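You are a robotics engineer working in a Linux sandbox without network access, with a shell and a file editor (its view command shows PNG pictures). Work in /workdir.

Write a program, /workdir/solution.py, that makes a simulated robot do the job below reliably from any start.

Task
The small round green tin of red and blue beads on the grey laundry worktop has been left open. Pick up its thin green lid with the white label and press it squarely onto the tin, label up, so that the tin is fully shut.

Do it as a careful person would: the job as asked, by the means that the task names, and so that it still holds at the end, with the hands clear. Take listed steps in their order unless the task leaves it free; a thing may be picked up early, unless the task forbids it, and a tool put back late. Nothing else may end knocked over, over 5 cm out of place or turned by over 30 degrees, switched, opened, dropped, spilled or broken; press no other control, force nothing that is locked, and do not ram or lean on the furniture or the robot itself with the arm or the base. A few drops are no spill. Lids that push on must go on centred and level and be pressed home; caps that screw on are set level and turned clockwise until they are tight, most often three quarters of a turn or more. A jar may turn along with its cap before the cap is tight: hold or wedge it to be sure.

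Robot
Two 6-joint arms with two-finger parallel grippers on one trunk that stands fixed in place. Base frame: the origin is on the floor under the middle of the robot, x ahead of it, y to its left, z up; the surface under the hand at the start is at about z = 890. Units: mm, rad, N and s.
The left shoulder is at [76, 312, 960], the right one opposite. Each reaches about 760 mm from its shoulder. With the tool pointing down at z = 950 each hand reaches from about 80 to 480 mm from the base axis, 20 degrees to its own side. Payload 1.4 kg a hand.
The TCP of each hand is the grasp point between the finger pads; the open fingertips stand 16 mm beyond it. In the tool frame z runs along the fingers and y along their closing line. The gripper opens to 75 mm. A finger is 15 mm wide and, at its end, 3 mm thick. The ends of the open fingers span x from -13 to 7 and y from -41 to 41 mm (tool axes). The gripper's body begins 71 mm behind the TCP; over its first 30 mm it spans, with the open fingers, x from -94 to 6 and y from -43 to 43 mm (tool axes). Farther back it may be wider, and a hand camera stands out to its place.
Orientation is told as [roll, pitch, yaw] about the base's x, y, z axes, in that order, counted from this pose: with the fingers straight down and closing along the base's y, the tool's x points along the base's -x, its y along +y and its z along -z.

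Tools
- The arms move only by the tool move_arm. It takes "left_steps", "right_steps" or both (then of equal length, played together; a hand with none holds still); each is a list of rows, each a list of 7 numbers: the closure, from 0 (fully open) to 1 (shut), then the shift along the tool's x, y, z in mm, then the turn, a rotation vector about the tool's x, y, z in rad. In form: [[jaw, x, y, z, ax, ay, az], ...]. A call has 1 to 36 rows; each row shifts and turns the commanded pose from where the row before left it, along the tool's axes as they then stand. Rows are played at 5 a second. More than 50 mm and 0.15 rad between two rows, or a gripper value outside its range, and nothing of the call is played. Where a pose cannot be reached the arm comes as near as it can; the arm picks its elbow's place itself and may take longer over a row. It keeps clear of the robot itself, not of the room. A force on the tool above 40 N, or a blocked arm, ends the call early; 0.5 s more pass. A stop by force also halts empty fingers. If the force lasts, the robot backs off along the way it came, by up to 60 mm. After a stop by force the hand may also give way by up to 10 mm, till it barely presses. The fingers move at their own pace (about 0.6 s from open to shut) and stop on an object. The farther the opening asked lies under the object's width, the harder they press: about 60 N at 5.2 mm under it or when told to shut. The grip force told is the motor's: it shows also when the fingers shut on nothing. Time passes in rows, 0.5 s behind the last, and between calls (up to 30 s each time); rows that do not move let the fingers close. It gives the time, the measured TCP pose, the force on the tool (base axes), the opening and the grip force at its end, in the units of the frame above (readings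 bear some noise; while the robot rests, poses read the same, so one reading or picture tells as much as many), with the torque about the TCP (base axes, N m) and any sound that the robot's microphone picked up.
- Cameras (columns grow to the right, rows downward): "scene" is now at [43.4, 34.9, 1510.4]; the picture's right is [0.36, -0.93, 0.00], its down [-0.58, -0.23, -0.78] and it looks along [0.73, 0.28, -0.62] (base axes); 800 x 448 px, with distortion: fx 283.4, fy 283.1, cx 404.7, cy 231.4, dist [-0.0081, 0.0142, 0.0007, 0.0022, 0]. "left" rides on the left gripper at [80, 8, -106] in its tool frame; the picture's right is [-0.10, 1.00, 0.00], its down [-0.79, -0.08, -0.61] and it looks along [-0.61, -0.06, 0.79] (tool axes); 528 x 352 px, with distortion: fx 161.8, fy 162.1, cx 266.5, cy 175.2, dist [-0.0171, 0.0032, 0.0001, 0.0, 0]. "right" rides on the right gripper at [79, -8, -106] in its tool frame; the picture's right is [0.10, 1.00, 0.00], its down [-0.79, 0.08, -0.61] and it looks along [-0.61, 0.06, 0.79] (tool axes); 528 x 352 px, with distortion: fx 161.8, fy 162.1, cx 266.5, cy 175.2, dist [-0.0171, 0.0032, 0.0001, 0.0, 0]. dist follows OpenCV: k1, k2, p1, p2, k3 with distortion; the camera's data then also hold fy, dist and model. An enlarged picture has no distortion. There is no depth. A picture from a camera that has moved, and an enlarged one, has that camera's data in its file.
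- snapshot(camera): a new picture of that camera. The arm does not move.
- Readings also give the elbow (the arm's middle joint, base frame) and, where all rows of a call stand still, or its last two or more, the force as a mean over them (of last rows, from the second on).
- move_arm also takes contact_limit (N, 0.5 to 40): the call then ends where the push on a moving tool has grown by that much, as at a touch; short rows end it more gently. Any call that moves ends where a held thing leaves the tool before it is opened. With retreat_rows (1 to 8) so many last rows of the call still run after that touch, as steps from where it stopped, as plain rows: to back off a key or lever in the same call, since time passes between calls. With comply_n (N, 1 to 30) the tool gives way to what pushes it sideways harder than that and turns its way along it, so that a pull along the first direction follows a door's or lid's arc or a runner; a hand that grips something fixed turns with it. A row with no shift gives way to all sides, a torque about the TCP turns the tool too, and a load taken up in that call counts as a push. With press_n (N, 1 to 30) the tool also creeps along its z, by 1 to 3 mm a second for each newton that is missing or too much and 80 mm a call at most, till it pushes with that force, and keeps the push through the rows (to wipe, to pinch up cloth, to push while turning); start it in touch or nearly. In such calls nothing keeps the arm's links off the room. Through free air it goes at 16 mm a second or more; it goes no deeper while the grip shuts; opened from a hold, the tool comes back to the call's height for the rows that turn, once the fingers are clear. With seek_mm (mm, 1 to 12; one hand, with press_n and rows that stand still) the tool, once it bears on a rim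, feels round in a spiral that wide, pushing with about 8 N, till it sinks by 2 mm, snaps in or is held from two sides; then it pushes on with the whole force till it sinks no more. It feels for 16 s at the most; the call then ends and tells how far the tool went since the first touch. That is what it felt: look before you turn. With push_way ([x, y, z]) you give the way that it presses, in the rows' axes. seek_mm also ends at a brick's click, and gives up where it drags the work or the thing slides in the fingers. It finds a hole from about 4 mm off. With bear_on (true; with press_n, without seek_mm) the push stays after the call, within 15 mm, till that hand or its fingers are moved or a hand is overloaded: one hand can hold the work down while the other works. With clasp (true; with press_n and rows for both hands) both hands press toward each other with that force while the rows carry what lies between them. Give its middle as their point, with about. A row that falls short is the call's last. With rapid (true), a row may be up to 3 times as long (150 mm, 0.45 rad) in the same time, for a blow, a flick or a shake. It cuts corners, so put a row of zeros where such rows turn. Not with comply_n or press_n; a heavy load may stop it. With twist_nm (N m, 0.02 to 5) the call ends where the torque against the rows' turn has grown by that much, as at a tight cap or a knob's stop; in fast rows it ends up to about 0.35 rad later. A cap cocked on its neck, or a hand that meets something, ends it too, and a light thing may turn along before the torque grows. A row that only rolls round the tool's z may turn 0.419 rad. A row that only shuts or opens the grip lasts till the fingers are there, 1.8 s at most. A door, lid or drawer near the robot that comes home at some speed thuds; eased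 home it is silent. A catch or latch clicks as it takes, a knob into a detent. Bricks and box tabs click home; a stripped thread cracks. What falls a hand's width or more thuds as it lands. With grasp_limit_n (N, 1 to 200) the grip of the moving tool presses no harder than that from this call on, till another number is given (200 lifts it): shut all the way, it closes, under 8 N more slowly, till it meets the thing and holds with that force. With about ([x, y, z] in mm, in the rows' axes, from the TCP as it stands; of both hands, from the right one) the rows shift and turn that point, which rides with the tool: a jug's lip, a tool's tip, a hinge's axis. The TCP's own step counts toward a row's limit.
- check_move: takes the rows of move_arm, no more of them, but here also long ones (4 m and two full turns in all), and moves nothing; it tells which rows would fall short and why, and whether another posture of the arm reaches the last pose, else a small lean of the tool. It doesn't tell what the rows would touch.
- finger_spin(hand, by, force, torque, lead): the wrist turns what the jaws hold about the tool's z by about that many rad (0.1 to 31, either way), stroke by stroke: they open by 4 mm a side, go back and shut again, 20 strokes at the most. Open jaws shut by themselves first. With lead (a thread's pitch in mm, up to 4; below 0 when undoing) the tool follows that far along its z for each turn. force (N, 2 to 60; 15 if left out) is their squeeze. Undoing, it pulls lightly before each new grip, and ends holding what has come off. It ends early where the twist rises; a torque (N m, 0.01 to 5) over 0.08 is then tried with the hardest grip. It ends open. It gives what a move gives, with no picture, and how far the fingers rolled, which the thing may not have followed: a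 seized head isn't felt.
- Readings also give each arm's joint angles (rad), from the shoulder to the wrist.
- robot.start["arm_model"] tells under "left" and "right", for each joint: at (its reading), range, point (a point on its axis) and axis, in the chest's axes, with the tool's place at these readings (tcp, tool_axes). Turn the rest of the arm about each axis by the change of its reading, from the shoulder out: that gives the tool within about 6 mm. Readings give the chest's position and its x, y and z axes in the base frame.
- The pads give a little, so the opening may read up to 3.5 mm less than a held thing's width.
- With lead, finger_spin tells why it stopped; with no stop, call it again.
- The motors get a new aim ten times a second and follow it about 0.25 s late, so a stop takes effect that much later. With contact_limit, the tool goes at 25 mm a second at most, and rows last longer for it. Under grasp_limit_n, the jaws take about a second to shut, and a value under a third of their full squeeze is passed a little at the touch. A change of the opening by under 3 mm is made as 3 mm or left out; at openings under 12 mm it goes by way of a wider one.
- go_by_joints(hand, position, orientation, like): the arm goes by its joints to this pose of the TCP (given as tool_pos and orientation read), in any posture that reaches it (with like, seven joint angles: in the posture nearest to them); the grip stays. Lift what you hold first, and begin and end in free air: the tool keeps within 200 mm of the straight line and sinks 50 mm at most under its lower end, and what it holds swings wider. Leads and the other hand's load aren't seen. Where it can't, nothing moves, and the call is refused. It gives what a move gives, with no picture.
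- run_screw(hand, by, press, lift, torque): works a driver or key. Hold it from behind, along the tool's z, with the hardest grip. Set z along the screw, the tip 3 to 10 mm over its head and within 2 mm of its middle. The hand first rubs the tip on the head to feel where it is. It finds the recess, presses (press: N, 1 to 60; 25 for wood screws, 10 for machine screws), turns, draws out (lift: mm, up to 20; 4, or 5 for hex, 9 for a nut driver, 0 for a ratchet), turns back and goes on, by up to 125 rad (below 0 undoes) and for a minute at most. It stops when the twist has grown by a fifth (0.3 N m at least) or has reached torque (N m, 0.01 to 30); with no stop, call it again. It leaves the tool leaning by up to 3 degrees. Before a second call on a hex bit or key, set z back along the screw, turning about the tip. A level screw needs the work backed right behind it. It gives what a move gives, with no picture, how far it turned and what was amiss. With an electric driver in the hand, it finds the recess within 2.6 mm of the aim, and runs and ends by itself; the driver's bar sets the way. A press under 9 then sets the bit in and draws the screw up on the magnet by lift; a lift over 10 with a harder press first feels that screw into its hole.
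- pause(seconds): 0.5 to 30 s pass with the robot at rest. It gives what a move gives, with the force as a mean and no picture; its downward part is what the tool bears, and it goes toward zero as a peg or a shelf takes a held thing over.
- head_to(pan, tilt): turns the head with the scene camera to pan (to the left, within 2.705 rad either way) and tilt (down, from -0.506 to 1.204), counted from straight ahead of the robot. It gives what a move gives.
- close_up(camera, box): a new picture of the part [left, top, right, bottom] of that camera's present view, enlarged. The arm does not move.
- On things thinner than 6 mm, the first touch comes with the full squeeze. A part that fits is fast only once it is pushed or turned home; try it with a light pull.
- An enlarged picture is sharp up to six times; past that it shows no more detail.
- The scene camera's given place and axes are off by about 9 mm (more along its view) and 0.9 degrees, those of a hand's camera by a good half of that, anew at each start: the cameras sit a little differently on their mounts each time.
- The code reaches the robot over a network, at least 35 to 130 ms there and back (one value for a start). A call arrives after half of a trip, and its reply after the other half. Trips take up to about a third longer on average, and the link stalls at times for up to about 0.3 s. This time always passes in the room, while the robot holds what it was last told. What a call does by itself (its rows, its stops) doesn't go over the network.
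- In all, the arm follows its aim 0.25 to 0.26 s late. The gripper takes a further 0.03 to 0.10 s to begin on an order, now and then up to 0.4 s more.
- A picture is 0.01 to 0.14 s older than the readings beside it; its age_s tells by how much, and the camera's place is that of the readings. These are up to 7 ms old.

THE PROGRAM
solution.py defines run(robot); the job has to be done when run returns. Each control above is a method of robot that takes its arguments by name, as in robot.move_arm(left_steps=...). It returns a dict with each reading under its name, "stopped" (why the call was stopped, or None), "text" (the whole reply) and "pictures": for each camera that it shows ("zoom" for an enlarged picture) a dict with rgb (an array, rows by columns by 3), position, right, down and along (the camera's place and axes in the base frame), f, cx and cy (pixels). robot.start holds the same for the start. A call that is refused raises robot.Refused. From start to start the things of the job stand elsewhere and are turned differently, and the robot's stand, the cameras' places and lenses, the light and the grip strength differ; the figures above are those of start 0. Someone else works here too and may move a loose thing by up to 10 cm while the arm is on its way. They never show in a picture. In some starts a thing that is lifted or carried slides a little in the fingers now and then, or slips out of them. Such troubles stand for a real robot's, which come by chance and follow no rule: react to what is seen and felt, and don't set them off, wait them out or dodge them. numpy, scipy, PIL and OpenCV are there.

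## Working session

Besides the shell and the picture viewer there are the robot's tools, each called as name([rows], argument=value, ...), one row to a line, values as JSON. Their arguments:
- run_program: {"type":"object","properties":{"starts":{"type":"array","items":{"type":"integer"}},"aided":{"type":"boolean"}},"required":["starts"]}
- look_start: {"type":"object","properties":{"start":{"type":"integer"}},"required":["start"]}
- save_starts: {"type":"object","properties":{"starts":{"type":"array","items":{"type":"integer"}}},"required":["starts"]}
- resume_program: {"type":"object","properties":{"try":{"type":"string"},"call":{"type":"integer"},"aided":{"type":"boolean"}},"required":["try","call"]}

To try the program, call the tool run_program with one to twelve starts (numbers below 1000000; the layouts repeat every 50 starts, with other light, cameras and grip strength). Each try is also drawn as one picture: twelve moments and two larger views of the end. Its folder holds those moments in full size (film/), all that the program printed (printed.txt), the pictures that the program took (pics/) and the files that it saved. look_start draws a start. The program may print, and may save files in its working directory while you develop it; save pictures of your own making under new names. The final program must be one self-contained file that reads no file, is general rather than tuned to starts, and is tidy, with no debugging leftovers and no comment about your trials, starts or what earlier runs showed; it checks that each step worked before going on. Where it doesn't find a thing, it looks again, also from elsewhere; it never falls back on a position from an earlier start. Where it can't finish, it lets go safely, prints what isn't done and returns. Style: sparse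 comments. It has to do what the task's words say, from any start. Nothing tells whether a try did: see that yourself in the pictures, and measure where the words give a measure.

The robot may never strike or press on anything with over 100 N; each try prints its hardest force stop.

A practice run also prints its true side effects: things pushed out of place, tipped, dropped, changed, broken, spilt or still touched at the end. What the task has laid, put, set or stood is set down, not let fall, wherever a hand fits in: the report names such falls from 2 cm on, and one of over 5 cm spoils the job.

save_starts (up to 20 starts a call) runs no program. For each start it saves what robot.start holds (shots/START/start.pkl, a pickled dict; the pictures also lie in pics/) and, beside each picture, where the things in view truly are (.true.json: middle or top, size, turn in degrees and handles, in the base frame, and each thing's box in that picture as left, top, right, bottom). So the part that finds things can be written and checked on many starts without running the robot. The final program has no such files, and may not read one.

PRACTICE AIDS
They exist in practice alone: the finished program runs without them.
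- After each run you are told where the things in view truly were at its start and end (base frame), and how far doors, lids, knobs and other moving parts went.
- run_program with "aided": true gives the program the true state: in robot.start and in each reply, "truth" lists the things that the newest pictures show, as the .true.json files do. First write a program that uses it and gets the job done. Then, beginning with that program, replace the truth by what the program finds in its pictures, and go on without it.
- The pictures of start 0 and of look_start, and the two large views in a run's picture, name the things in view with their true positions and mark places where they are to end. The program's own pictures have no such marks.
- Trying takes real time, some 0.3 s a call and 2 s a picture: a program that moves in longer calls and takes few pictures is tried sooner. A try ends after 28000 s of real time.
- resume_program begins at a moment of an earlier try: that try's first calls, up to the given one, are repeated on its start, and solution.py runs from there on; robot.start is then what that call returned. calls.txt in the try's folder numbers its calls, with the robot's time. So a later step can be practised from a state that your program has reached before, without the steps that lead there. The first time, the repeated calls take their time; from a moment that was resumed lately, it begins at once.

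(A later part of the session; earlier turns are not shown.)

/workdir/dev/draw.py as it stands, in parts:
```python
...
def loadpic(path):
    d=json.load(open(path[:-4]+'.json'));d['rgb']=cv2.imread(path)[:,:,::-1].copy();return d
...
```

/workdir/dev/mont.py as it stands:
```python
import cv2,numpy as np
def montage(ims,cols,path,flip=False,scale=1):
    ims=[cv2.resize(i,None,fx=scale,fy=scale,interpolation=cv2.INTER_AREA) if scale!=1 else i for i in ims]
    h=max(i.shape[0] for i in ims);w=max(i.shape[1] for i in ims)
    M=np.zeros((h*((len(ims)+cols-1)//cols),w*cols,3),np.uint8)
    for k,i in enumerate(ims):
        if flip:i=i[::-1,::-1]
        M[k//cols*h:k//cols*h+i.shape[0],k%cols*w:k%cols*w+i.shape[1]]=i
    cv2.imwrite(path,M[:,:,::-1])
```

```bash
cd /workdir/dev; ls -la; cat mk.sh; cat p1_vision.py
```

```text
total 116
drwxr-xr-x 3 agent agent  4096 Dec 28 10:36 .
drwxr-xr-x 7 agent agent  4096 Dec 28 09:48 ..
drwxr-xr-x 2 agent agent  4096 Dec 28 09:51 __pycache__
-rw-r--r-- 1 agent agent   756 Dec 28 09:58 an1.py
-rw-r--r-- 1 agent agent  2149 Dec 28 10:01 an2.py
-rw-r--r-- 1 agent agent  1336 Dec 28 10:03 an3.py
-rw-r--r-- 1 agent agent  1012 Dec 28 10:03 an4.py
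-rw-r--r-- 1 agent agent  1155 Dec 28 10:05 an5.py
-rw-r--r-- 1 agent agent   663 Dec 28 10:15 an6.py
-rw-r--r-- 1 agent agent   366 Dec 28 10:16 an7.py
-rw-r--r-- 1 agent agent   555 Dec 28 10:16 an8.py
-rw-r--r-- 1 agent agent   341 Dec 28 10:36 an9.py
-rw-r--r-- 1 agent agent   576 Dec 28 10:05 draw.py
-rw-r--r-- 1 agent agent  2365 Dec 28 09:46 kin0.py
-rw-r--r-- 1 agent agent  1331 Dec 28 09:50 lib0.py
-rw-r--r-- 1 agent agent    43 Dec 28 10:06 mk.sh
-rw-r--r-- 1 agent agent   477 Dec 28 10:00 mont.py
-rw-r--r-- 1 agent agent    18 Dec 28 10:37 off.py
-rw-r--r-- 1 agent agent 12272 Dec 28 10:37 p1_vision.py
-rw-r--r-- 1 agent agent 12025 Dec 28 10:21 p2_arm.py
-rw-r--r-- 1 agent agent   379 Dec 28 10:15 show.py
-rw-r--r-- 1 agent agent  1944 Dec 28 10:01 vis0.py
-rw-r--r-- 1 agent agent  1822 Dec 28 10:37 x1.py
-rw-r--r-- 1 agent agent   799 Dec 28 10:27 x2.py
-rw-r--r-- 1 agent agent  2346 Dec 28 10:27 xc.py
cd /workdir/dev; cat "$@" > ../solution.py
"""Pick up the green lid and press it onto the tin of beads.

Lengths are in mm. A pose is a pair (rotation matrix, position). The lid's and
the tin's own frames have their origin in the middle of their top face, z up.
"""
from collections import namedtuple

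import cv2
import numpy as np
from scipy import ndimage, stats
from scipy.spatial.transform import Rotation

TABLE_Z = 890.0
LID_R, LID_H, LID_FACETS = 29.0, 5.0, 20
TIN_R, TIN_H, BEADS_R = 27.5, 18.0, 26.0
BEVEL = 1.5
LABEL = np.array([19.4, 7.8])
UP = np.array([0.0, 0.0, 1.0])

Pose = namedtuple("Pose", "R p")


def turn(vector):
    return cv2.Rodrigues(np.asarray(vector, float))[0]


def rotvec(R):
    return Rotation.from_matrix(R).as_rotvec()


def unit(v):
    return v / (np.linalg.norm(v, axis=-1, keepdims=True) + 1e-12)


def angle(a, b):
    return np.arctan2(np.linalg.norm(np.cross(a, b)), a @ b)


def aligning(a, b):
    """The shortest rotation that takes direction a to direction b."""
    return turn(unit(np.cross(a, b)) * angle(a, b))


def chain(a, b):
    return Pose(a.R @ b.R, a.R @ b.p + a.p)


def inverse(a):
    return Pose(a.R.T, -a.R.T @ a.p)


def apply(a, points):
    return points @ a.R.T + a.p


def ring(radius, z, n):
    a = np.arange(n) * 2 * np.pi / n
    return np.c_[radius * np.cos(a), radius * np.sin(a), np.full(n, z)]


def bevelled(radius, height, n):
    return np.vstack([ring(radius - BEVEL, 0, n), ring(radius, -BEVEL, n),
                      ring(radius, BEVEL - height, n), ring(radius - BEVEL, -height, n)])


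LID_BODY = bevelled(LID_R, LID_H, LID_FACETS)
TIN_BODY = bevelled(TIN_R * 0.992, TIN_H, 60)
BEADS = ring(BEADS_R, 0, 60)
LABEL_CORNERS = np.c_[np.array([[1, 1], [-1, 1], [-1, -1], [1, -1]]) * LABEL, np.zeros(4)]


# ---------------------------------------------------------------- seeing

class View:
    """One picture with its colour classes; 3D points are in the camera's frame."""

    def __init__(self, picture):
        rgb = picture["rgb"].astype(np.float32)
        self.size = np.array(rgb.shape[1::-1])
        self.f = np.array([picture["f"], picture.get("fy", picture["f"])])
        self.centre = np.array([picture["cx"], picture["cy"]])
        axes = np.c_[picture["right"], picture["down"], picture["along"]]
        self.camera = Pose(turn(rotvec(axes)), np.array(picture["position"], float))
        soft = cv2.GaussianBlur(rgb, (0, 0), 0.9)
        few = soft[::4, ::4].reshape(-1, 3)
        grey = few[(np.ptp(few, axis=1) < 0.09 * few.sum(1)) & (few.sum(1) > 170)]
        white = np.median(grey, axis=0) if len(grey) > 50 else np.full(3, 128.0)
        gain = (white.mean() / white).astype(np.float32)
        self.rgb = rgb * gain
        r, g, b = np.moveaxis(soft * gain, 2, 0)
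        total = r + g + b + 25
        self.light = (r + g + b) / np.float32(white.sum())
        self.green = np.minimum(g - 0.6 * r - 0.4 * b, 3 * (g - np.maximum(r, b))) / total
        self.teal = (b - r) / total
        self.bead = (np.maximum(r, b) - g - 3 * np.maximum(g - b - 3, 0)) / total

    def project(self, points):
        return points[..., :2] / points[..., 2:] * self.f + self.centre

    def ray(self, pixels):
        xy = (np.asarray(pixels, float) - self.centre) / self.f
        return np.concatenate([xy, np.ones_like(xy[..., :1])], axis=-1)

    def inside(self, pixels, margin=0):
        return np.all((pixels >= margin) & (pixels <= self.size - 1 - margin), axis=-1)

    def profiles(self, image, pixels, normals, offsets):
        at = (pixels[:, None] + normals[:, None] * np.asarray(offsets)[None, :, None]).astype(np.float32)
        return cv2.remap(image, at[..., 0], at[..., 1], cv2.INTER_LINEAR, borderMode=cv2.BORDER_REPLICATE)

    def mask(self, kind):
        if kind == "beads":
            return self.bead > 0.06
        green = (self.green > 0.035) & (self.teal < 0.13)
        if kind == "green":
            return green
        if kind == "black":
            return (self.light < 0.3) & ~green & (self.bead < 0.06)
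        return ~green & (self.bead < 0.06)

    def class_edges(self, mask, pixels, normals, reach):
        """Offsets along the normals at which the mask is left, and whether it is."""
        offsets = np.arange(-reach - 3, reach + 3.1)
        rows = self.profiles(mask.astype(np.float32), pixels, normals, offsets)
        step = rows[:, :-5] + rows[:, 1:-4] + rows[:, 2:-3] - rows[:, 3:-2] - rows[:, 4:-1] - rows[:, 5:]
        where = offsets[2:-3] + 0.5
        best = (step - abs(where) / reach).argmax(1)
        return where[best], step[np.arange(len(rows)), best] > 1.5

    def sharp_edges(self, pixels, normals, reach=2.0):
        """Sub-pixel offsets of the steepest change of colour, and its size."""
        offsets = np.arange(-reach - 1.5, reach + 1.6, 0.5)
        rows = self.profiles(self.rgb, pixels, normals, offsets)
        change = rows[:, :3].mean(1) - rows[:, -3:].mean(1)
        slope = -ndimage.gaussian_filter1d((rows * unit(change)[:, None]).sum(2), 1.3, axis=1, order=1)
        i = slope[:, 3:-3].argmax(1) + 3
        a, b, c = (slope[np.arange(len(i)), i + k] for k in (-1, 0, 1))
        shift = np.clip((a - c) / np.minimum(a - 2 * b + c, -1e-6), -2, 2)
        return offsets[i] + 0.25 * shift, np.linalg.norm(change, axis=1)


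def blobs(mask, least):
    found = cv2.findContours(mask.astype(np.uint8), cv2.RETR_LIST, cv2.CHAIN_APPROX_NONE)[0]
    found = [c for c in found if -cv2.contourArea(c, True) >= least]
    return sorted(found, key=cv2.contourArea, reverse=True)[:40]


def filled(view, outline, grow=0):
    image = np.zeros(view.size[::-1], np.uint8)
    hull = cv2.convexHull(np.round(outline).astype(np.int32))
    cv2.fillConvexPoly(image, hull, 1)
    if grow:
        cv2.polylines(image, [hull], True, 1, 2 * int(grow))
    return image > 0


def label_outlines(view):
    """Pale patches with green around them."""
    green = view.mask("green")
    within = np.zeros_like(green)
    for outline in blobs(green, 20):
        within |= filled(view, outline)
    pale = ndimage.binary_erosion(within) & view.mask("pale")
    found = []
    for outline in blobs(ndimage.binary_opening(pale, np.ones((2, 2))), 4):
        patch = filled(view, outline)
        around = filled(view, outline, max(2, 0.06 * np.sqrt(patch.sum()))) & ~patch
        if green[around].mean() > 0.6 and np.percentile(view.light[patch], 70) > 1.2 * np.median(view.light[around]):
            found.append(outline[:, 0].astype(float))
    return found


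def bead_outlines(view):
    """Patches of red and blue beside some green."""
    green = view.mask("green")
    found = []
    for outline in blobs(view.mask("beads"), 12):
        patch = filled(view, outline)
        tint = view.teal[patch]
        around = filled(view, outline, max(3, 0.15 * np.sqrt(patch.sum()))) & ~patch
        if tint.min() < -0.1 and tint.max() > -0.02 and np.ptp(tint) > 0.15 and green[around].mean() > 0.04:
            found.append(outline[:, 0].astype(float))
    return found


def silhouette(view, pose, body, spacing=3.0):
    """Evenly spread points of a convex body's outline, and their outward normals in the picture."""
    pixels = view.project(apply(pose, body))
    order = cv2.convexHull(pixels.astype(np.float32), returnPoints=False)[:, 0]
    a, b = order, np.roll(order, -1)
    sides = pixels[b] - pixels[a]
    lengths = np.linalg.norm(sides, axis=1)
    ends = np.cumsum(lengths)
    along = np.linspace(0, ends[-1], int(np.clip(ends[-1] / spacing, 24, 320)), endpoint=False) + 0.5
    i = np.minimum(np.searchsorted(ends, along), len(ends) - 1)
    share = (1 - (ends[i] - along) / np.maximum(lengths[i], 1e-9))[:, None]
    return body[a[i]] * (1 - share) + body[b[i]] * share, unit(sides[i] @ np.array([[0, -1], [1, 0]]))


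def track(view, pose, kind, up, firmness=3.0, hidden=None, reaches=(10, 5, 3, 0, 0, 0)):
    """Fit the lid or the tin to the picture's edges. Returns the pose and the share of edges that agree.

    up is the expected normal, held with the given firmness; hidden marks pixels that something else covers.
    """
    green, black = view.mask("green"), view.mask("black")
    if kind == "lid":
        parts = [(LABEL_CORNERS, ~green, 1.0), (LID_BODY, green, 1.0)]
    else:
        beads = view.mask("beads")
        parts = [(BEADS, beads, 1.0), (TIN_BODY, green, 0.4)]
    for reach in reaches:
        if not 40 < pose.p[2] or 2 * LID_R * view.f[0] / pose.p[2] < 60:
            return pose, 0.0
        points, normals, edges, weights, seen = [], [], [], [], []
        for body, mask, weight in parts:
            P, n = silhouette(view, pose, body)
            px = view.project(apply(pose, P))
            clear = view.inside(px, 4)
            if hidden is not None:
                clear &= view.profiles(hidden.astype(np.float32), px, n, [-3, 0, 3]).max(1) < 0.5
            if body is TIN_BODY:
                clear &= P[:, 2] < -0.5 * BEVEL
            good = clear & (view.profiles(black.astype(np.float32), px, n, [3, 6]).min(1) < 0.5)
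            if reach:
                offset, found = view.class_edges(mask, px, n, reach)
            else:
                offset, contrast = view.sharp_edges(px, n)
                found = (contrast > 12) & (view.profiles(mask.astype(np.float32), px, n, [-5, -3, -2]).max(1) > 0.5)
            w = np.where(P[:, 2] < -1.5 * BEVEL, 0.25, weight)
            points.append(P), normals.append(n), edges.append(px + n * offset[:, None])
            weights.append(w * (good & found)), seen.append(w * clear)
        P, n, edge, w, seen = map(np.concatenate, (points, normals, edges, weights, seen))
        if np.count_nonzero(w) < 20:
            return pose, 0.0
        scale = max(0.5 * reach, 0.6)
        for _ in range(4):
            X = apply(pose, P)
            miss = ((edge - view.project(X)) * n).sum(1)
            pull = n * view.f / X[:, 2:]
            pull = np.c_[pull, -(pull * X[:, :2]).sum(1) / X[:, 2]]
            J = np.c_[pull, np.cross(P, pull @ pose.R)]
            root = np.sqrt(w / (1 + (miss / scale) ** 2) ** 2)
            own_up = pose.R.T @ up
            prior = np.diag([0.02, 0.02, 0.02, firmness * 10, firmness * 10, 1.0 if kind == "lid" else 1e4])
            want = np.array([0, 0, 0, -own_up[1], own_up[0], 0])
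            step = np.linalg.lstsq(np.vstack([J * root[:, None], prior]),
                                   np.r_[miss * root, prior @ want], rcond=None)[0]
            pose = Pose(pose.R @ turn(step[3:]), pose.p + step[:3])
    return pose, float((w * (abs(miss) < 1.2)).sum() / max(seen.sum(), 1))


def lid_guesses(view, outline, up):
    hull = cv2.convexHull(outline.astype(np.float32))
    for slack in np.arange(0.01, 0.12, 0.005):
        quad = cv2.approxPolyDP(hull, slack * cv2.arcLength(hull, True), True)[:, 0]
        if len(quad) <= 4:
            break
    if len(quad) != 4:
        return []
    guesses = []
    for order in ([3, 2, 1, 0], [0, 3, 2, 1]):
        _, turns, shifts, _ = cv2.solvePnPGeneric(LABEL_CORNERS, view.ray(quad[order])[:, :2].copy(),
                                                  np.eye(3), None, flags=cv2.SOLVEPNP_IPPE)
        guesses += [Pose(turn(r.ravel()), t.ravel()) for r, t in zip(turns, shifts) if np.isfinite(r).all()]
    return sorted((g for g in guesses if angle(g.R[:, 2], up) < 1.0), key=lambda g: angle(g.R[:, 2], up))[:2]


def tin_guesses(view, outline, up):
    rays = unit(view.ray(outline))
    middle = unit(view.ray((outline.min(0) + outline.max(0)) / 2))
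    across = rays @ unit(np.cross(middle, up))
    return [Pose(aligning(UP, up), middle * 2 * BEADS_R / np.ptp(across))]


def find(view, kind, up, guess=None, hidden=None, firmness=3.0):
    """The pose of the lid or the tin in the camera's frame, or None."""
    outlines, guesser = (label_outlines, lid_guesses) if kind == "lid" else (bead_outlines, tin_guesses)
    guesses = [g for outline in outlines(view)[:2] for g in guesser(view, outline, up)]
    best, best_share = None, 0.4
    for start in ([guess] if guess else []) + guesses:
        pose, share = track(view, start, kind, up, firmness, hidden)
        if share > best_share:
            best, best_share = pose, share
        if best_share > 0.8:
            break
    find.share = best_share
    return best
```

```bash
cd /workdir/dev; cat p2_arm.py; cat off.py xc.py x1.py
```

```text
def fingertip(view, expected, inward, down, aside):
    """The pixel of a fingertip near the expected one, or None.

    inward and down are one mm in pixels; aside is how far the finger stands from the camera sideways.
    """
    flare = 0.35 + 0.011 * aside
    outer, cap = ((-1.2 - flare, 1), (-1.2 - 8 * flare, 8)), ((-0.7, 0), (0.3, 0))
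    inner, flank = ((1.65, 1.2), (2.65, 6)), ((3.05, 9), (2.9, 14))
    shade = np.log(cv2.GaussianBlur(view.light, (0, 0), 1.0) + 0.1)
    slope = np.dstack([cv2.Sobel(shade, cv2.CV_32F, 1, 0), cv2.Sobel(shade, cv2.CV_32F, 0, 1)]) / 8
    score, sides = 0, []
    for side in (outer, inner, cap, flank):
        a, b = np.array(side) @ np.array([inward, down])
        points = np.linspace(a, b, 16)
        normal = unit((b - a)[::-1] * [1, -1])
        normal *= np.sign(normal @ (a - 8 * down))
        rising = np.pad(np.clip(slope @ normal, -0.05, 0.08), 150)
        for x, y in np.round(points).astype(int) + 150:
            score = score + rising[y:y + view.size[1], x:x + view.size[0]]
        sides.append((points, np.tile(normal, (16, 1))))
    rows, columns = np.indices(score.shape)
    score[np.hypot(columns - expected[0], rows - expected[1]) > 22 * np.linalg.norm(down)] = -np.inf
    tip = np.array(np.unravel_index(score.argmax(), score.shape)[::-1], float)
    for _ in range(2):
        shifts, agree = [], []
        for points, normals in sides[:3]:
            offset, contrast = view.sharp_edges(tip + points, normals, 3.0)
            lean, shift = stats.siegelslopes(offset)
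            dark = view.profiles(view.light, tip + points, normals, [-3])[:, 0] < 0.5
            agree.append(np.mean(dark & (contrast > 10) & (abs(offset - shift - lean * np.arange(16)) < 0.8)))
            shifts.append(shift + 8 * lean * (len(shifts) == 2))
        tip += np.linalg.lstsq(np.array([n[0] for _, n in sides[:3]]) * [[1], [1], [3]],
                               np.array(shifts) * [1, 1, 3], rcond=None)[0]
    return tip if min(agree) > 0.6 else None


# ---------------------------------------------------------------- moving

TOOL_DOWN = np.diag([-1.0, 1.0, -1.0])
JOINTS = [0, 1, 3, 4, 5, 6]
SLACK = np.array([0.004, 0.013, 0.010, 0.007, 0.005, 0.005])
STIFFNESS = np.array([80.0, 80.0, 80.0, 10.0, 10.0, 10.0])
TIP_SPAN = 77.5
TIP_NEAR, TIP_FAR = np.array([6.5, 0.0, 15.0]), np.array([-4.8, 0.0, 16.0])


class Trouble(Exception):
    """A step that did not work."""


def leaning(pitch, yaw):
    """Fingers leaning forward by pitch, heading along yaw, closing level."""
    return turn(UP * yaw) @ turn([0, -pitch, 0]) @ TOOL_DOWN


class Arm:
    """One arm. Its poses are the readings, corrected for the tilt that its camera has seen."""

    def __init__(self, robot, side):
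        self.robot, self.side, self.reply = robot, side, robot.start
        model = robot.start["arm_model"][side]
        chest = Pose(np.array(robot.start["chest axes"], float).T, np.array(robot.start["chest position"]))
        self.q0 = np.array(model["at"])[JOINTS]
        self.low, self.high = np.array(model["range"])[JOINTS].T
        self.points = apply(chest, np.array(model["point"])[JOINTS])
        self.axes = unit(np.array(model["axis"])[JOINTS]) @ chest.R.T
        self.tool0 = chain(chest, Pose(turn(rotvec(np.array(model["tool_axes"]).T)), np.array(model["tcp"])))
        self.shoulder = self.points[0]
        self.tilt = np.eye(3)
        self.jaw = 0.0
        self.aim = self.reading()
        self.lag_up, self.lag_down = SLACK.copy(), -SLACK
        self.wide = View(robot.start["pictures"][side])
        self.mount = chain(inverse(self.reading()), self.wide.camera)
        self.calibrated = False

    def read(self, name):
        return np.array(self.reply[f"{self.side}_{name}"])

    def reading(self):
        return Pose(Rotation.from_euler("xyz", self.read("orientation")).as_matrix() @ TOOL_DOWN,
                    self.read("tool_pos"))

    def pose(self):
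        reading = self.reading()
        return Pose(reading.R @ self.tilt, reading.p)

    def as_read(self, pose):
        return Pose(pose.R @ self.tilt.T, pose.p)

    def camera(self):
        return chain(self.pose(), self.mount)

    def forward(self, q):
        """The tool's pose at these joint angles, and its Jacobian."""
        link, axes, points = Pose(np.eye(3), np.zeros(3)), [], []
        for axis, point, change in zip(self.axes, self.points, q - self.q0):
            axes.append(link.R @ axis), points.append(apply(link, point))
            R = turn(axis * change)
            link = chain(link, Pose(R, point - R @ point))
        tool = chain(link, self.tool0)
        return tool, np.c_[np.cross(axes, tool.p - np.array(points)), axes].T

    def solve(self, pose, q=None):
        """Joint angles for a pose as read, and how far they miss it."""
        q = self.read("joint angles")[JOINTS] if q is None else q.copy()
        weight = np.array([1, 1, 1, 200, 200, 200.0])
        low = np.maximum(self.low, [-9, -9, 0.3, -9, -9, -9])
        for _ in range(30):
            tool, J = self.forward(q)
            miss = np.r_[pose.p - tool.p, rotvec(pose.R @ tool.R.T)] * weight
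            if np.linalg.norm(miss) < 0.01:
                break
            J = J * weight[:, None]
            step = np.linalg.solve(J.T @ J + 10 * np.eye(6), J.T @ miss)
            q = np.clip(q + step / max(1, abs(step).max() / 0.3), low, self.high)
        return q, np.linalg.norm(miss)

    def joints(self):
        return self.solve(self.reading())[0]

    def play(self, aims, **options):
        """Send commanded poses, one a row. Returns why the call was stopped, or None."""
        for first in range(0, len(aims), 36):
            rows, aim = [], self.aim
            for pose in aims[first:first + 36]:
                step = chain(inverse(aim), pose)
                rows.append([float(x) for x in (self.jaw, *step.p, *rotvec(step.R))])
                aim = pose
            self.reply = self.robot.move_arm(**{f"{self.side}_steps": rows}, **options)
            self.aim = self.reading() if self.reply["stopped"] else aim
            if self.reply["stopped"]:
                return self.reply["stopped"]
        return None

    def glide(self, aim, speed=20.0, **options):
        """Take the command along a straight line, starting and ending gently."""
        start = self.aim
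        shift, spin = aim.p - start.p, rotvec(aim.R @ start.R.T)
        rows = int(np.ceil(1.6 * max(np.linalg.norm(shift) / speed, np.linalg.norm(spin) / 0.1, 0.1)))
        shares = (1 - np.cos(np.pi * np.arange(1, rows + 1) / rows)) / 2
        return self.play([Pose(turn(spin * s) @ start.R, start.p + shift * s) for s in shares], **options)

    def rest(self):
        for _ in range(6):
            before = self.read("tool_pos")
            self.reply = self.robot.pause(seconds=0.5)
            if np.linalg.norm(self.read("tool_pos") - before) < 0.5:
                return

    def grip(self, jaw, **options):
        self.jaw = jaw
        self.play([self.aim], **options)

    def go(self, pose, within=3.0, rounds=4, speed=20.0):
        """Go to a pose, leading each joint by the lag that its friction has shown."""
        target = self.as_read(pose)
        goal, miss = self.solve(target)
        if miss > 5:
            raise Trouble("a pose is out of reach")
        for _ in range(rounds):
            here = self.reading()
            if np.linalg.norm(here.p - target.p) < within and np.linalg.norm(rotvec(here.R @ target.R.T)) < 0.004 + within / 200:
                break
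            before, aim = self.joints(), self.solve(self.aim)[0]
            lead = np.where(goal > before, self.lag_up, self.lag_down)
            aim = np.where(abs(goal - before) > 0.001, goal + 0.85 * lead + 0.075 * (self.lag_up + self.lag_down), aim)
            stopped = self.glide(self.forward(aim)[0], speed)
            if stopped:
                raise Trouble(f"the {self.side} arm was stopped: {stopped}")
            if np.linalg.norm(here.p - target.p) > 8:
                self.rest()
            after = self.joints()
            lag, moved = np.clip(aim - after, -4 * SLACK, 4 * SLACK), after - before
            self.lag_up = np.where(moved > 0.002, lag, np.maximum(self.lag_up, lag))
            self.lag_down = np.where(moved < -0.002, lag, np.minimum(self.lag_down, lag))
        return np.linalg.norm(self.reading().p - target.p)

    def close_up(self, pixel, width):
        width = np.clip(width, 88, self.wide.size[0])
        half = np.array([width / 2, width / 3])
        pixel = np.clip(pixel, half, self.wide.size - half)
        box = [int(round(x)) for x in (*(pixel - half), *(pixel + half))]
        return View(self.robot.close_up(camera=self.side, box=box)["pictures"]["zoom"])

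    def calibrate(self):
        """Find where the camera really sits from the open fingertips."""
        tips = apply(inverse(self.mount), TIP_NEAR + np.outer([-0.5, 0.5], [0, TIP_SPAN, 0]))
        view = self.close_up(self.wide.project(tips).mean(0) + [0, 8], 150)
        expected = view.project(tips)
        across = (expected[1] - expected[0]) / TIP_SPAN
        down = across[::-1] * [-1, 1]
        found = [fingertip(view, pixel, -side * across, down, TIP_SPAN / 2 - side * self.mount.p[1])
                 for pixel, side in zip(expected, (-1, 1))]
        if any(tip is None for tip in found):
            return False
        rays = unit(view.ray(found))
        normal = unit(np.cross(*rays))
        closing = self.mount.R[1]
        true_closing = unit(closing - normal * (normal @ closing))
        depths = np.linalg.lstsq(np.c_[-rays[0], rays[1]], true_closing * TIP_SPAN, rcond=None)[0]
        R = self.mount.R @ aligning(true_closing, closing)
        p = TIP_NEAR - R @ (depths @ rays) / 2
        print('mount', np.round(p - self.mount.p, 1), np.degrees(angle(closing, true_closing)).round(2))
        if angle(closing, true_closing) > 0.04 or np.linalg.norm(p - self.mount.p) > 25:
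            return False
        self.mount, self.calibrated = Pose(R, p), True
        return True

    def look(self, kind, near, width=100.0, cover=None, firmness=3.0):
        """Measure the lid or the tin in a close-up about where it is expected."""
        camera = self.camera()
        guess = chain(inverse(camera), near)
        middle = apply(guess, np.array([0, 0, -2.0 if kind == "lid" else -8.0]))
        if middle[2] < 40:
            return None
        self.view = view = self.close_up(self.wide.project(middle), width * self.wide.f[0] / middle[2])
        return self.measure(view, kind, near, cover, firmness)

    def measure(self, view, kind, near, cover=None, firmness=3.0):
        camera = self.camera()
        hidden = None
        if cover is not None:
            hidden = filled(view, view.project(apply(chain(inverse(camera), cover), LID_BODY)), 3)
        seen = find(view, kind, camera.R.T @ near.R[:, 2], chain(inverse(camera), near), hidden, firmness)
        return seen and chain(camera, seen)

    def level_by(self, thing):
        """Take the thing as level and correct the tool's tilt; returns the thing's corrected pose."""
        pose = self.pose()
        own = chain(inverse(pose), thing)
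        self.tilt = self.reading().R.T @ aligning(thing.R[:, 2], UP) @ pose.R
        return chain(self.pose(), own)

    def search(self, kind, near):
        """Find the lid or the tin anywhere in the hand camera's view."""
        view = View(self.robot.snapshot(camera=self.side)["pictures"][self.side])
        camera = self.camera()
        outlines = (label_outlines if kind == "lid" else bead_outlines)(view)
        for outline in outlines[:3]:
            pixel = (outline.min(0) + outline.max(0)) / 2
            width = np.ptp(outline, axis=0).max() * (3.2 if kind == "lid" else 2.2)
            self.view = self.close_up(pixel, max(width, 100))
            seen = find(self.view, kind, camera.R.T @ UP)
            if seen:
                return chain(camera, seen)
        return None
OFF=(0,0);GRIP=45

np.set_printoptions(linewidth=200,suppress=True,precision=1)
def grip_pose(lid,pitch,yaw,height=0.,back=0.):
    R=leaning(pitch,yaw)
    return Pose(R,lid.p-R@TIP_NEAR+UP*(height-LID_H)-back*np.array([np.cos(yaw),np.sin(yaw),0]))
def rel(arm,thing):
    t=arm.pose();yaw=np.arctan2(-t.R[0,1],t.R[1,1]);M=turn(-UP*yaw)
    tips=apply(t,np.array([TIP_NEAR+[0,-30,0],TIP_NEAR+[0,30,0]]))
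    return f'apex-thing {M@(tips.mean(0)-thing.p)} h {(tips-thing.p)@thing.R[:,2]} n {np.degrees(M@thing.R[:,2])[:2]} P {M@thing.p} sh {find.share:.2f} F {M@arm.read("wrist_force")} w {arm.read("grip_width")}'
def say(arm,tag):
    snd=[l for l in arm.reply['text'].split('\n') if not l.startswith(('left','right','chest','head','clock'))]
    print(tag,arm.reply['clock'],'w',arm.read('grip_width'),arm.read('grasp_force'),'F',arm.read('wrist_force'),'p',arm.read('tool_pos'),snd or '')
def force(arm,F,point,base):
    q=arm.joints();tool,J=arm.forward(q);r=tool.R@point
    tau=J.T@np.r_[F,np.cross(r,F)]/1000
    return arm.forward(base+tau/STIFFNESS)[0]
def setup(robot):
    T={t['name']:t for t in robot.start['truth']}
    lid=Pose(np.eye(3),np.array(T['notions tin lid']['centre'])+[0,0,3]);tin=Pose(np.eye(3),np.array(T['small notions tin']['centre'])+[0,0,9])
    best=min((max(np.linalg.norm(x.p[:2]-[60,y]) for x in (lid,tin)),h) for h,y in (('left',300),('right',-300)))
    arm=Arm(robot,best[1]);pitch=np.radians(np.clip((best[0]-580)/4.5+30,27,45));print(best,np.degrees(pitch))
    robot.head_to(pan=0,tilt=.85)
    head=lambda P:np.arctan2(*(P.p-arm.shoulder)[1::-1])
    here=arm.pose()
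    if here.p[2]<1000: arm.go(Pose(here.R,np.r_[here.p[0]-10,here.p[1],1000]),10,1)
    yaw=head(lid)
    arm.go(grip_pose(lid,.2,yaw,70,60),10,1);arm.calibrate()
    arm.go(grip_pose(lid,pitch,yaw,45,20),5,2);lid=arm.level_by(arm.search('lid',lid));arm.calibrated or arm.calibrate()
    return arm,lid,tin,pitch,head
def preload(arm,point):
    q=arm.joints();return q+np.where(arm.solve(force(arm,np.array([0,0,-5]),point,q))[0]>q,arm.lag_up,arm.lag_down)*.8
def down(arm,lid,pitch,yaw,back):
    for h in (20,8,2,.3):
        e=arm.go(grip_pose(lid,pitch,yaw,h,back),.8 if h<10 else 2,4 if h>1 else 2);lid=arm.level_by(arm.look('lid',lid))
    arm.glide(force(arm,np.array([0,0,-1.5]),TIP_NEAR,preload(arm,TIP_NEAR)))
    return arm.look('lid',lid)
def run(robot):
    arm,lid,tin,pitch,head=setup(robot)
    yaw=head(lid);lid=down(arm,lid,pitch,yaw,-1);print(rel(arm,lid))
    arm.grip(.14);arm.grip(1.,grasp_limit_n=GRIP);say(arm,'grip');lid=arm.look('lid',lid);print(rel(arm,lid))
    held=chain(inverse(arm.pose()),lid);here=arm.pose()
    arm.go(Pose(here.R,here.p+[0,0,45]),3,2);lid=arm.look('lid',chain(arm.pose(),held));print(rel(arm,lid))
    held=chain(inverse(arm.pose()),lid);yaw=head(tin);u=np.array([np.cos(yaw),np.sin(yaw),0]);v=np.cross(UP,u)
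    def over(h,back=0):
        R=leaning(pitch,yaw);R=aligning(R@held.R[:,2],UP)@R
        return Pose(R,tin.p+UP*(LID_H+h)-u*back-R@held.p+OFF[0]*u+OFF[1]*v)
    arm.go(over(35,25),5,2);tin=arm.level_by(arm.search('tin',tin));print(rel(arm,tin))
    M=np.array([u,v,UP])
    def look():
        nonlocal held
        lid=arm.look('lid',chain(arm.pose(),held));held=chain(inverse(arm.pose()),lid);s=find.share
        t=arm.look('tin',tin,cover=lid,firmness=10)
        print('held',held.p,round(s,2),'lid-tin',M@(lid.p-tin.p),t and M@(lid.p-t.p),round(find.share,2),'n',np.degrees(M@lid.R[:,2])[:2],t and np.degrees(M@t.R[:,2])[:2],'F',M@arm.read('wrist_force'))
        return lid,t
    for h in (25,15,10,6,3,2,2):
        e=arm.go(over(h),.5,4);print(h,round(e,1),end=' ')
        lid,t=look()
        if t: tin=arm.level_by(t) if h>12 else Pose(tin.R,t.p)
    base=preload(arm,held.p)
    for f in (0,1,2,3,6,10,15,20,25,30):
        arm.glide(force(arm,np.array([0,0,-f]),held.p,base));print(f,end=' ')
        if 'ound' in arm.reply['text'] or 'lick' in arm.reply['text']: say(arm,'')
        arm.rest();lid,t=look()
    arm.glide(arm.forward(base)[0]);arm.grip(0.);say(arm,'open')
    here=arm.pose();arm.go(Pose(here.R,here.p+[0,0,25]-u*10),3,2);print(rel(arm,arm.look('lid',lid)))
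    print('_'*1500)
```

```bash
cd /workdir; ls runs; cat runs/010_start3/printed.txt | cut -c1-250; ls runs/010_start3/pics | tail; cat dev/show.py; cat dev/draw.py; cat runs/010_start3/calls.txt | tail -5 | cut -c1-300
```

```text
003_start9
004_start9
005_start1
005_start16
005_start4
005_start8
006_start9
007_start3
008_start3
009_start3
010_start3
(np.float64(527.6712992005534), 'left') 27.0
mount [-1.  -2.1  0.6] 0.33
apex-thing [-2.2 -0.5 -6.4] h [-6.4 -6.5] n [0.1 0. ] P [369.8 292.1 902.7] sh 0.87 F [-2.3  0.2  2.1] w 74.9
grip 24.4 w 57.0 50.0 F [ 1.2 -1.5  2.5] p [463.7  68.1 912.7] 
apex-thing [-7.5 -0.5 -6.8] h [-6.9 -6.7] n [0.3 0.2] P [375.1 292.2 903.2] sh 0.86 F [ 1.8 -0.7  2.5] w 57.0
apex-thing [-7.7 -0.5 -6.6] h [-6.8 -6.5] n [-0.1  0.2] P [376.1 291.5 949.1] sh 0.91 F [-1.1 -0.5 -1.6] w 57.0
Traceback (most recent call last):
  File "solution.py", line 583, in run
    arm.go(over(35,25),5,2);tin=arm.level_by(arm.search('tin',tin));print(rel(arm,tin))
                                ~~~~~~~~~~~~^^^^^^^^^^^^^^^^^^^^^^^
  File "solution.py", line 519, in level_by
    own = chain(inverse(pose), thing)
  File "solution.py", line 45, in chain
    return Pose(a.R @ b.R, a.R @ b.p + a.p)
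                      ^^^
AttributeError: 'NoneType' object has no attribute 'R'
030_zoom.json
030_zoom.png
033_zoom.json
033_zoom.png
037_zoom.json
037_zoom.png
040_left.json
040_left.png
041_zoom.json
041_zoom.png
import sys,glob
from draw import *
run=sys.argv[1];fs=sorted(glob.glob(f'/workdir/runs/{run}/pics/*_zoom.png'));print(len(fs))
idx=[int(x) for x in sys.argv[2].split(',')]
print([fs[i][-12:] for i in idx])
montage([loadpic(fs[i])['rgb'] for i in idx],int(sys.argv[3]) if len(sys.argv)>3 else 3,'/workdir/pics/a.png',flip=True,scale=float(sys.argv[4]) if len(sys.argv)>4 else .8)
from mont import *
import json
def loadpic(path):
    d=json.load(open(path[:-4]+'.json'));d['rgb']=cv2.imread(path)[:,:,::-1].copy();return d
def overlay(S,v,items):
    im=np.clip(v.rgb,0,255).astype('uint8').copy()
    for kind,pose in items:
        if pose is None: continue
        for b in ([S.LABEL_CORNERS,S.LID_BODY] if kind=='lid' else [S.BEADS,S.TIN_BODY]):
            P,n=S.silhouette(v,pose,b,6)
            for x,y in np.round(v.project(S.apply(pose,P))).astype(int):
                if 0<=x<im.shape[1] and 0<=y<im.shape[0]: im[y,x]=(255,255,0)
    return im
32 27.3 s close_up
33 29.7 s move_arm
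34 30.8 s pause
35 30.8 s snapshot
36 30.9 s close_up
```

```bash
cd /workdir/dev; python -c "
from draw import *
fs=['037_zoom','040_left','041_zoom']
montage([loadpic('/workdir/runs/010_start3/pics/%s.png'%f)['rgb'] for f in fs],3,'/workdir/pics/a.png',flip=True,scale=1)"
```

```text
(no output)
```

View /workdir/pics/a.png

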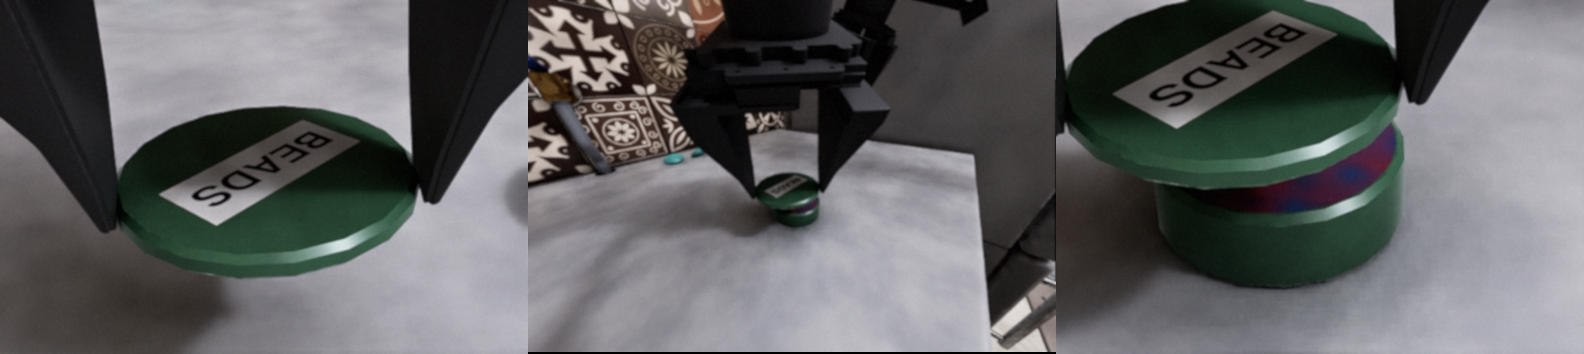

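```bash
cd /workdir/dev; sed -i 's/over(35,25)/over(38,0)/; s/down(arm,lid,pitch,yaw,-1)/down(arm,lid,pitch,yaw,-4)/' x1.py; echo "OFF=(0,0);GRIP=35" > off.py; sh mk.sh p1_vision.py p2_arm.py off.py xc.py x1.py
```

```text
(no output)
```

run_program(starts=[3], aided=true)

```text
start 3: the program ran to its end; ended at 88 s after 126 calls; force stops 0; side effects: none; picture: runs/011_start3/film.png
truly, at the start (base frame, mm): small notions tin middle [454.0, -51.0, 899.0], turned -153.0 degrees; thimble middle [517.0, -200.0, 900.0], turned 90.0 degrees; sock middle [547.0, 395.0, 895.0], its own corners (two of the hem, then the upper outer ends) [[699.0, 513.0, 899.0], [497.0, 470.0, 892.0], [432.0, 232.0, 893.0], [511.0, 218.0, 894.0]], the middle of its top edge [576.0, 438.0, 892.0], 100% lying open; notions tin lid middle [470.0, 70.0, 892.0], turned 90.0 degrees; washing machine power button middle [304.0, -250.0, 760.0], slid to -0.0 (shut 0.0, open 2.0); washing machine start button middle [304.0, -355.0, 760.0], slid to -0.0 (shut 0.0, open 2.0); washing machine soap drawer middle [387.0, 86.0, 770.0], slid to 0.0 (shut 0.0, open 200.0); laundry capsule middle [795.0, -183.0, 898.0], turned 151.0 degrees; laundry capsule middle [793.0, -122.0, 899.0], turned 131.0 degrees; washing machine program dial middle [296.0, -95.0, 776.0], turned to -0.0 degrees (shut 0.0, open 315.0); laundry capsule middle [800.0, -57.0, 898.0], turned 111.0 degrees; laundry capsule middle [793.0, 0.0, 899.0], turned 90.0 degrees
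truly, at the end (base frame, mm): small notions tin middle [454.0, -47.0, 899.0], turned -153.0 degrees; notions tin lid middle [454.0, -47.0, 911.0], turned 80.0 degrees; thimble middle [517.0, -200.0, 900.0], turned 90.0 degrees; washing machine soap drawer middle [387.0, 86.0, 770.0], slid to 0.0 (shut 0.0, open 200.0); washing machine program dial middle [296.0, -95.0, 776.0], turned to -0.0 degrees (shut 0.0, open 315.0); washing machine power button middle [304.0, -250.0, 760.0], slid to -0.0 (shut 0.0, open 2.0); washing machine start button middle [304.0, -355.0, 760.0], slid to -0.0 (shut 0.0, open 2.0); laundry capsule middle [795.0, -183.0, 898.0], turned 151.0 degrees; laundry capsule middle [793.0, 0.0, 899.0], turned 90.0 degrees; laundry capsule middle [800.0, -57.0, 898.0], turned 111.0 degrees; washer water valve middle [795.0, 120.0, 1078.0], turned to 0.0 degrees (shut 0.0, open 90.0); sock middle [547.0, 395.0, 895.0], its own corners (two of the hem, then the upper outer ends) [[699.0, 513.0, 899.0], [497.0, 470.0, 892.0], [432.0, 232.0, 893.0], [511.0, 218.0, 894.0]], the middle of its top edge [576.0, 438.0, 892.0], 100% lying open
truly, parts that move: washing machine power button slides from 0 (shut) to 2 (open) mm: -0 at the start, -0 to -0 on the way, -0 at the end; washing machine start button slides from 0 (shut) to 2 (open) mm: -0 at the start, -0 to -0 on the way, -0 at the end; washing machine soap drawer slides from 0 (shut) to 200 (open) mm: 0 at the start, 0 to 0 on the way, 0 at the end; washing machine program dial turns from 0 (shut) to 315 (open) degrees: -0 at the start, -0 to -0 on the way, -0 at the end; washer water valve turns from 0 (shut) to 90 (open) degrees: 0 at the start, 0 to 0 on the way, 0 at the end
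.8] 0.83 lid-tin [-4.2  0.1  5.9] [-0.5 -0.6  6.5] 0.58 n [ 0.5 -0.3] [-0. -0.] F [-7.   0.3 -1. ]
3 held [6.7 0.2 7.8] 0.83 lid-tin [-4.1  0.1  5.5] [-0.5 -0.5  6.5] 0.57 n [ 0.4 -0.1] [-0. -0.] F [-6.1 -0.8 -0.5]
6 held [6.7 0.2 7.8] 0.82 lid-tin [-4.  -0.2  4.9] [-2.6  0.   9. ] 0.57 n [ 0.3 -0.1] [-0.   0.1] F [-0.3  0.   6.3]
10 held [6.7 0.2 7.8] 0.83 lid-tin [-4.3 -0.5  3.7] None 0.4 n [ 0.3 -0.1] None F [-2.4 -0.4  7.7]
15 held [6.7 0.2 7.8] 0.83 lid-tin [-4.7 -1.1  2.2] None 0.4 n [ 0.5 -0.1] None F [-0.2 -0.7 12.4]
20 held [6.7 0.2 7.8] 0.83 lid-tin [-6.2 -0.5  0.3] None 0.4 n [ 0.8 -0.2] None F [-4.9 -0.9 16.4]
25 held [6.6 0.2 7.4] 0.82 lid-tin [-7.1 -1.1 -3.2] None 0.4 n [1.4 0.4] None F [ 0.1 -0.9 22.6]
30 held [6.5 0.2 7.3] 0.82 lid-tin [-7.5 -1.3 -6.1] None 0.4 n [1.7 0.5] None F [ 0.  -2.  25.9]
open 84.4 w 74.9 0.0 F [-5.7  4.3 -2. ] p [452.3 -54.7 936.7] 
apex-thing [-5.7 -0.5 21.9] h [21.7 22.2] n [-0.5  0.4] P [370.8 259.8 924.7] sh 0.88 F [13.3  0.1  3.9] w 74.9
_________________________________________________________________________________________________________________________________________________________________________________________________________________________________________________________________________________________________________________________________________________________________________________________________________________________________________________________________________________________________________________________________________________________________________________________________________________________________________________________________________________________________________________________________________________________________________________________________________________________________________________________________________________________________________________________________________________________________________________________________________________________________________________________________________________________________________________________________________________________________________________________________________________________________________________________________________________________________________________________________________________________________________________________________________________________________________________________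___________________________________________________________________________________________________
```

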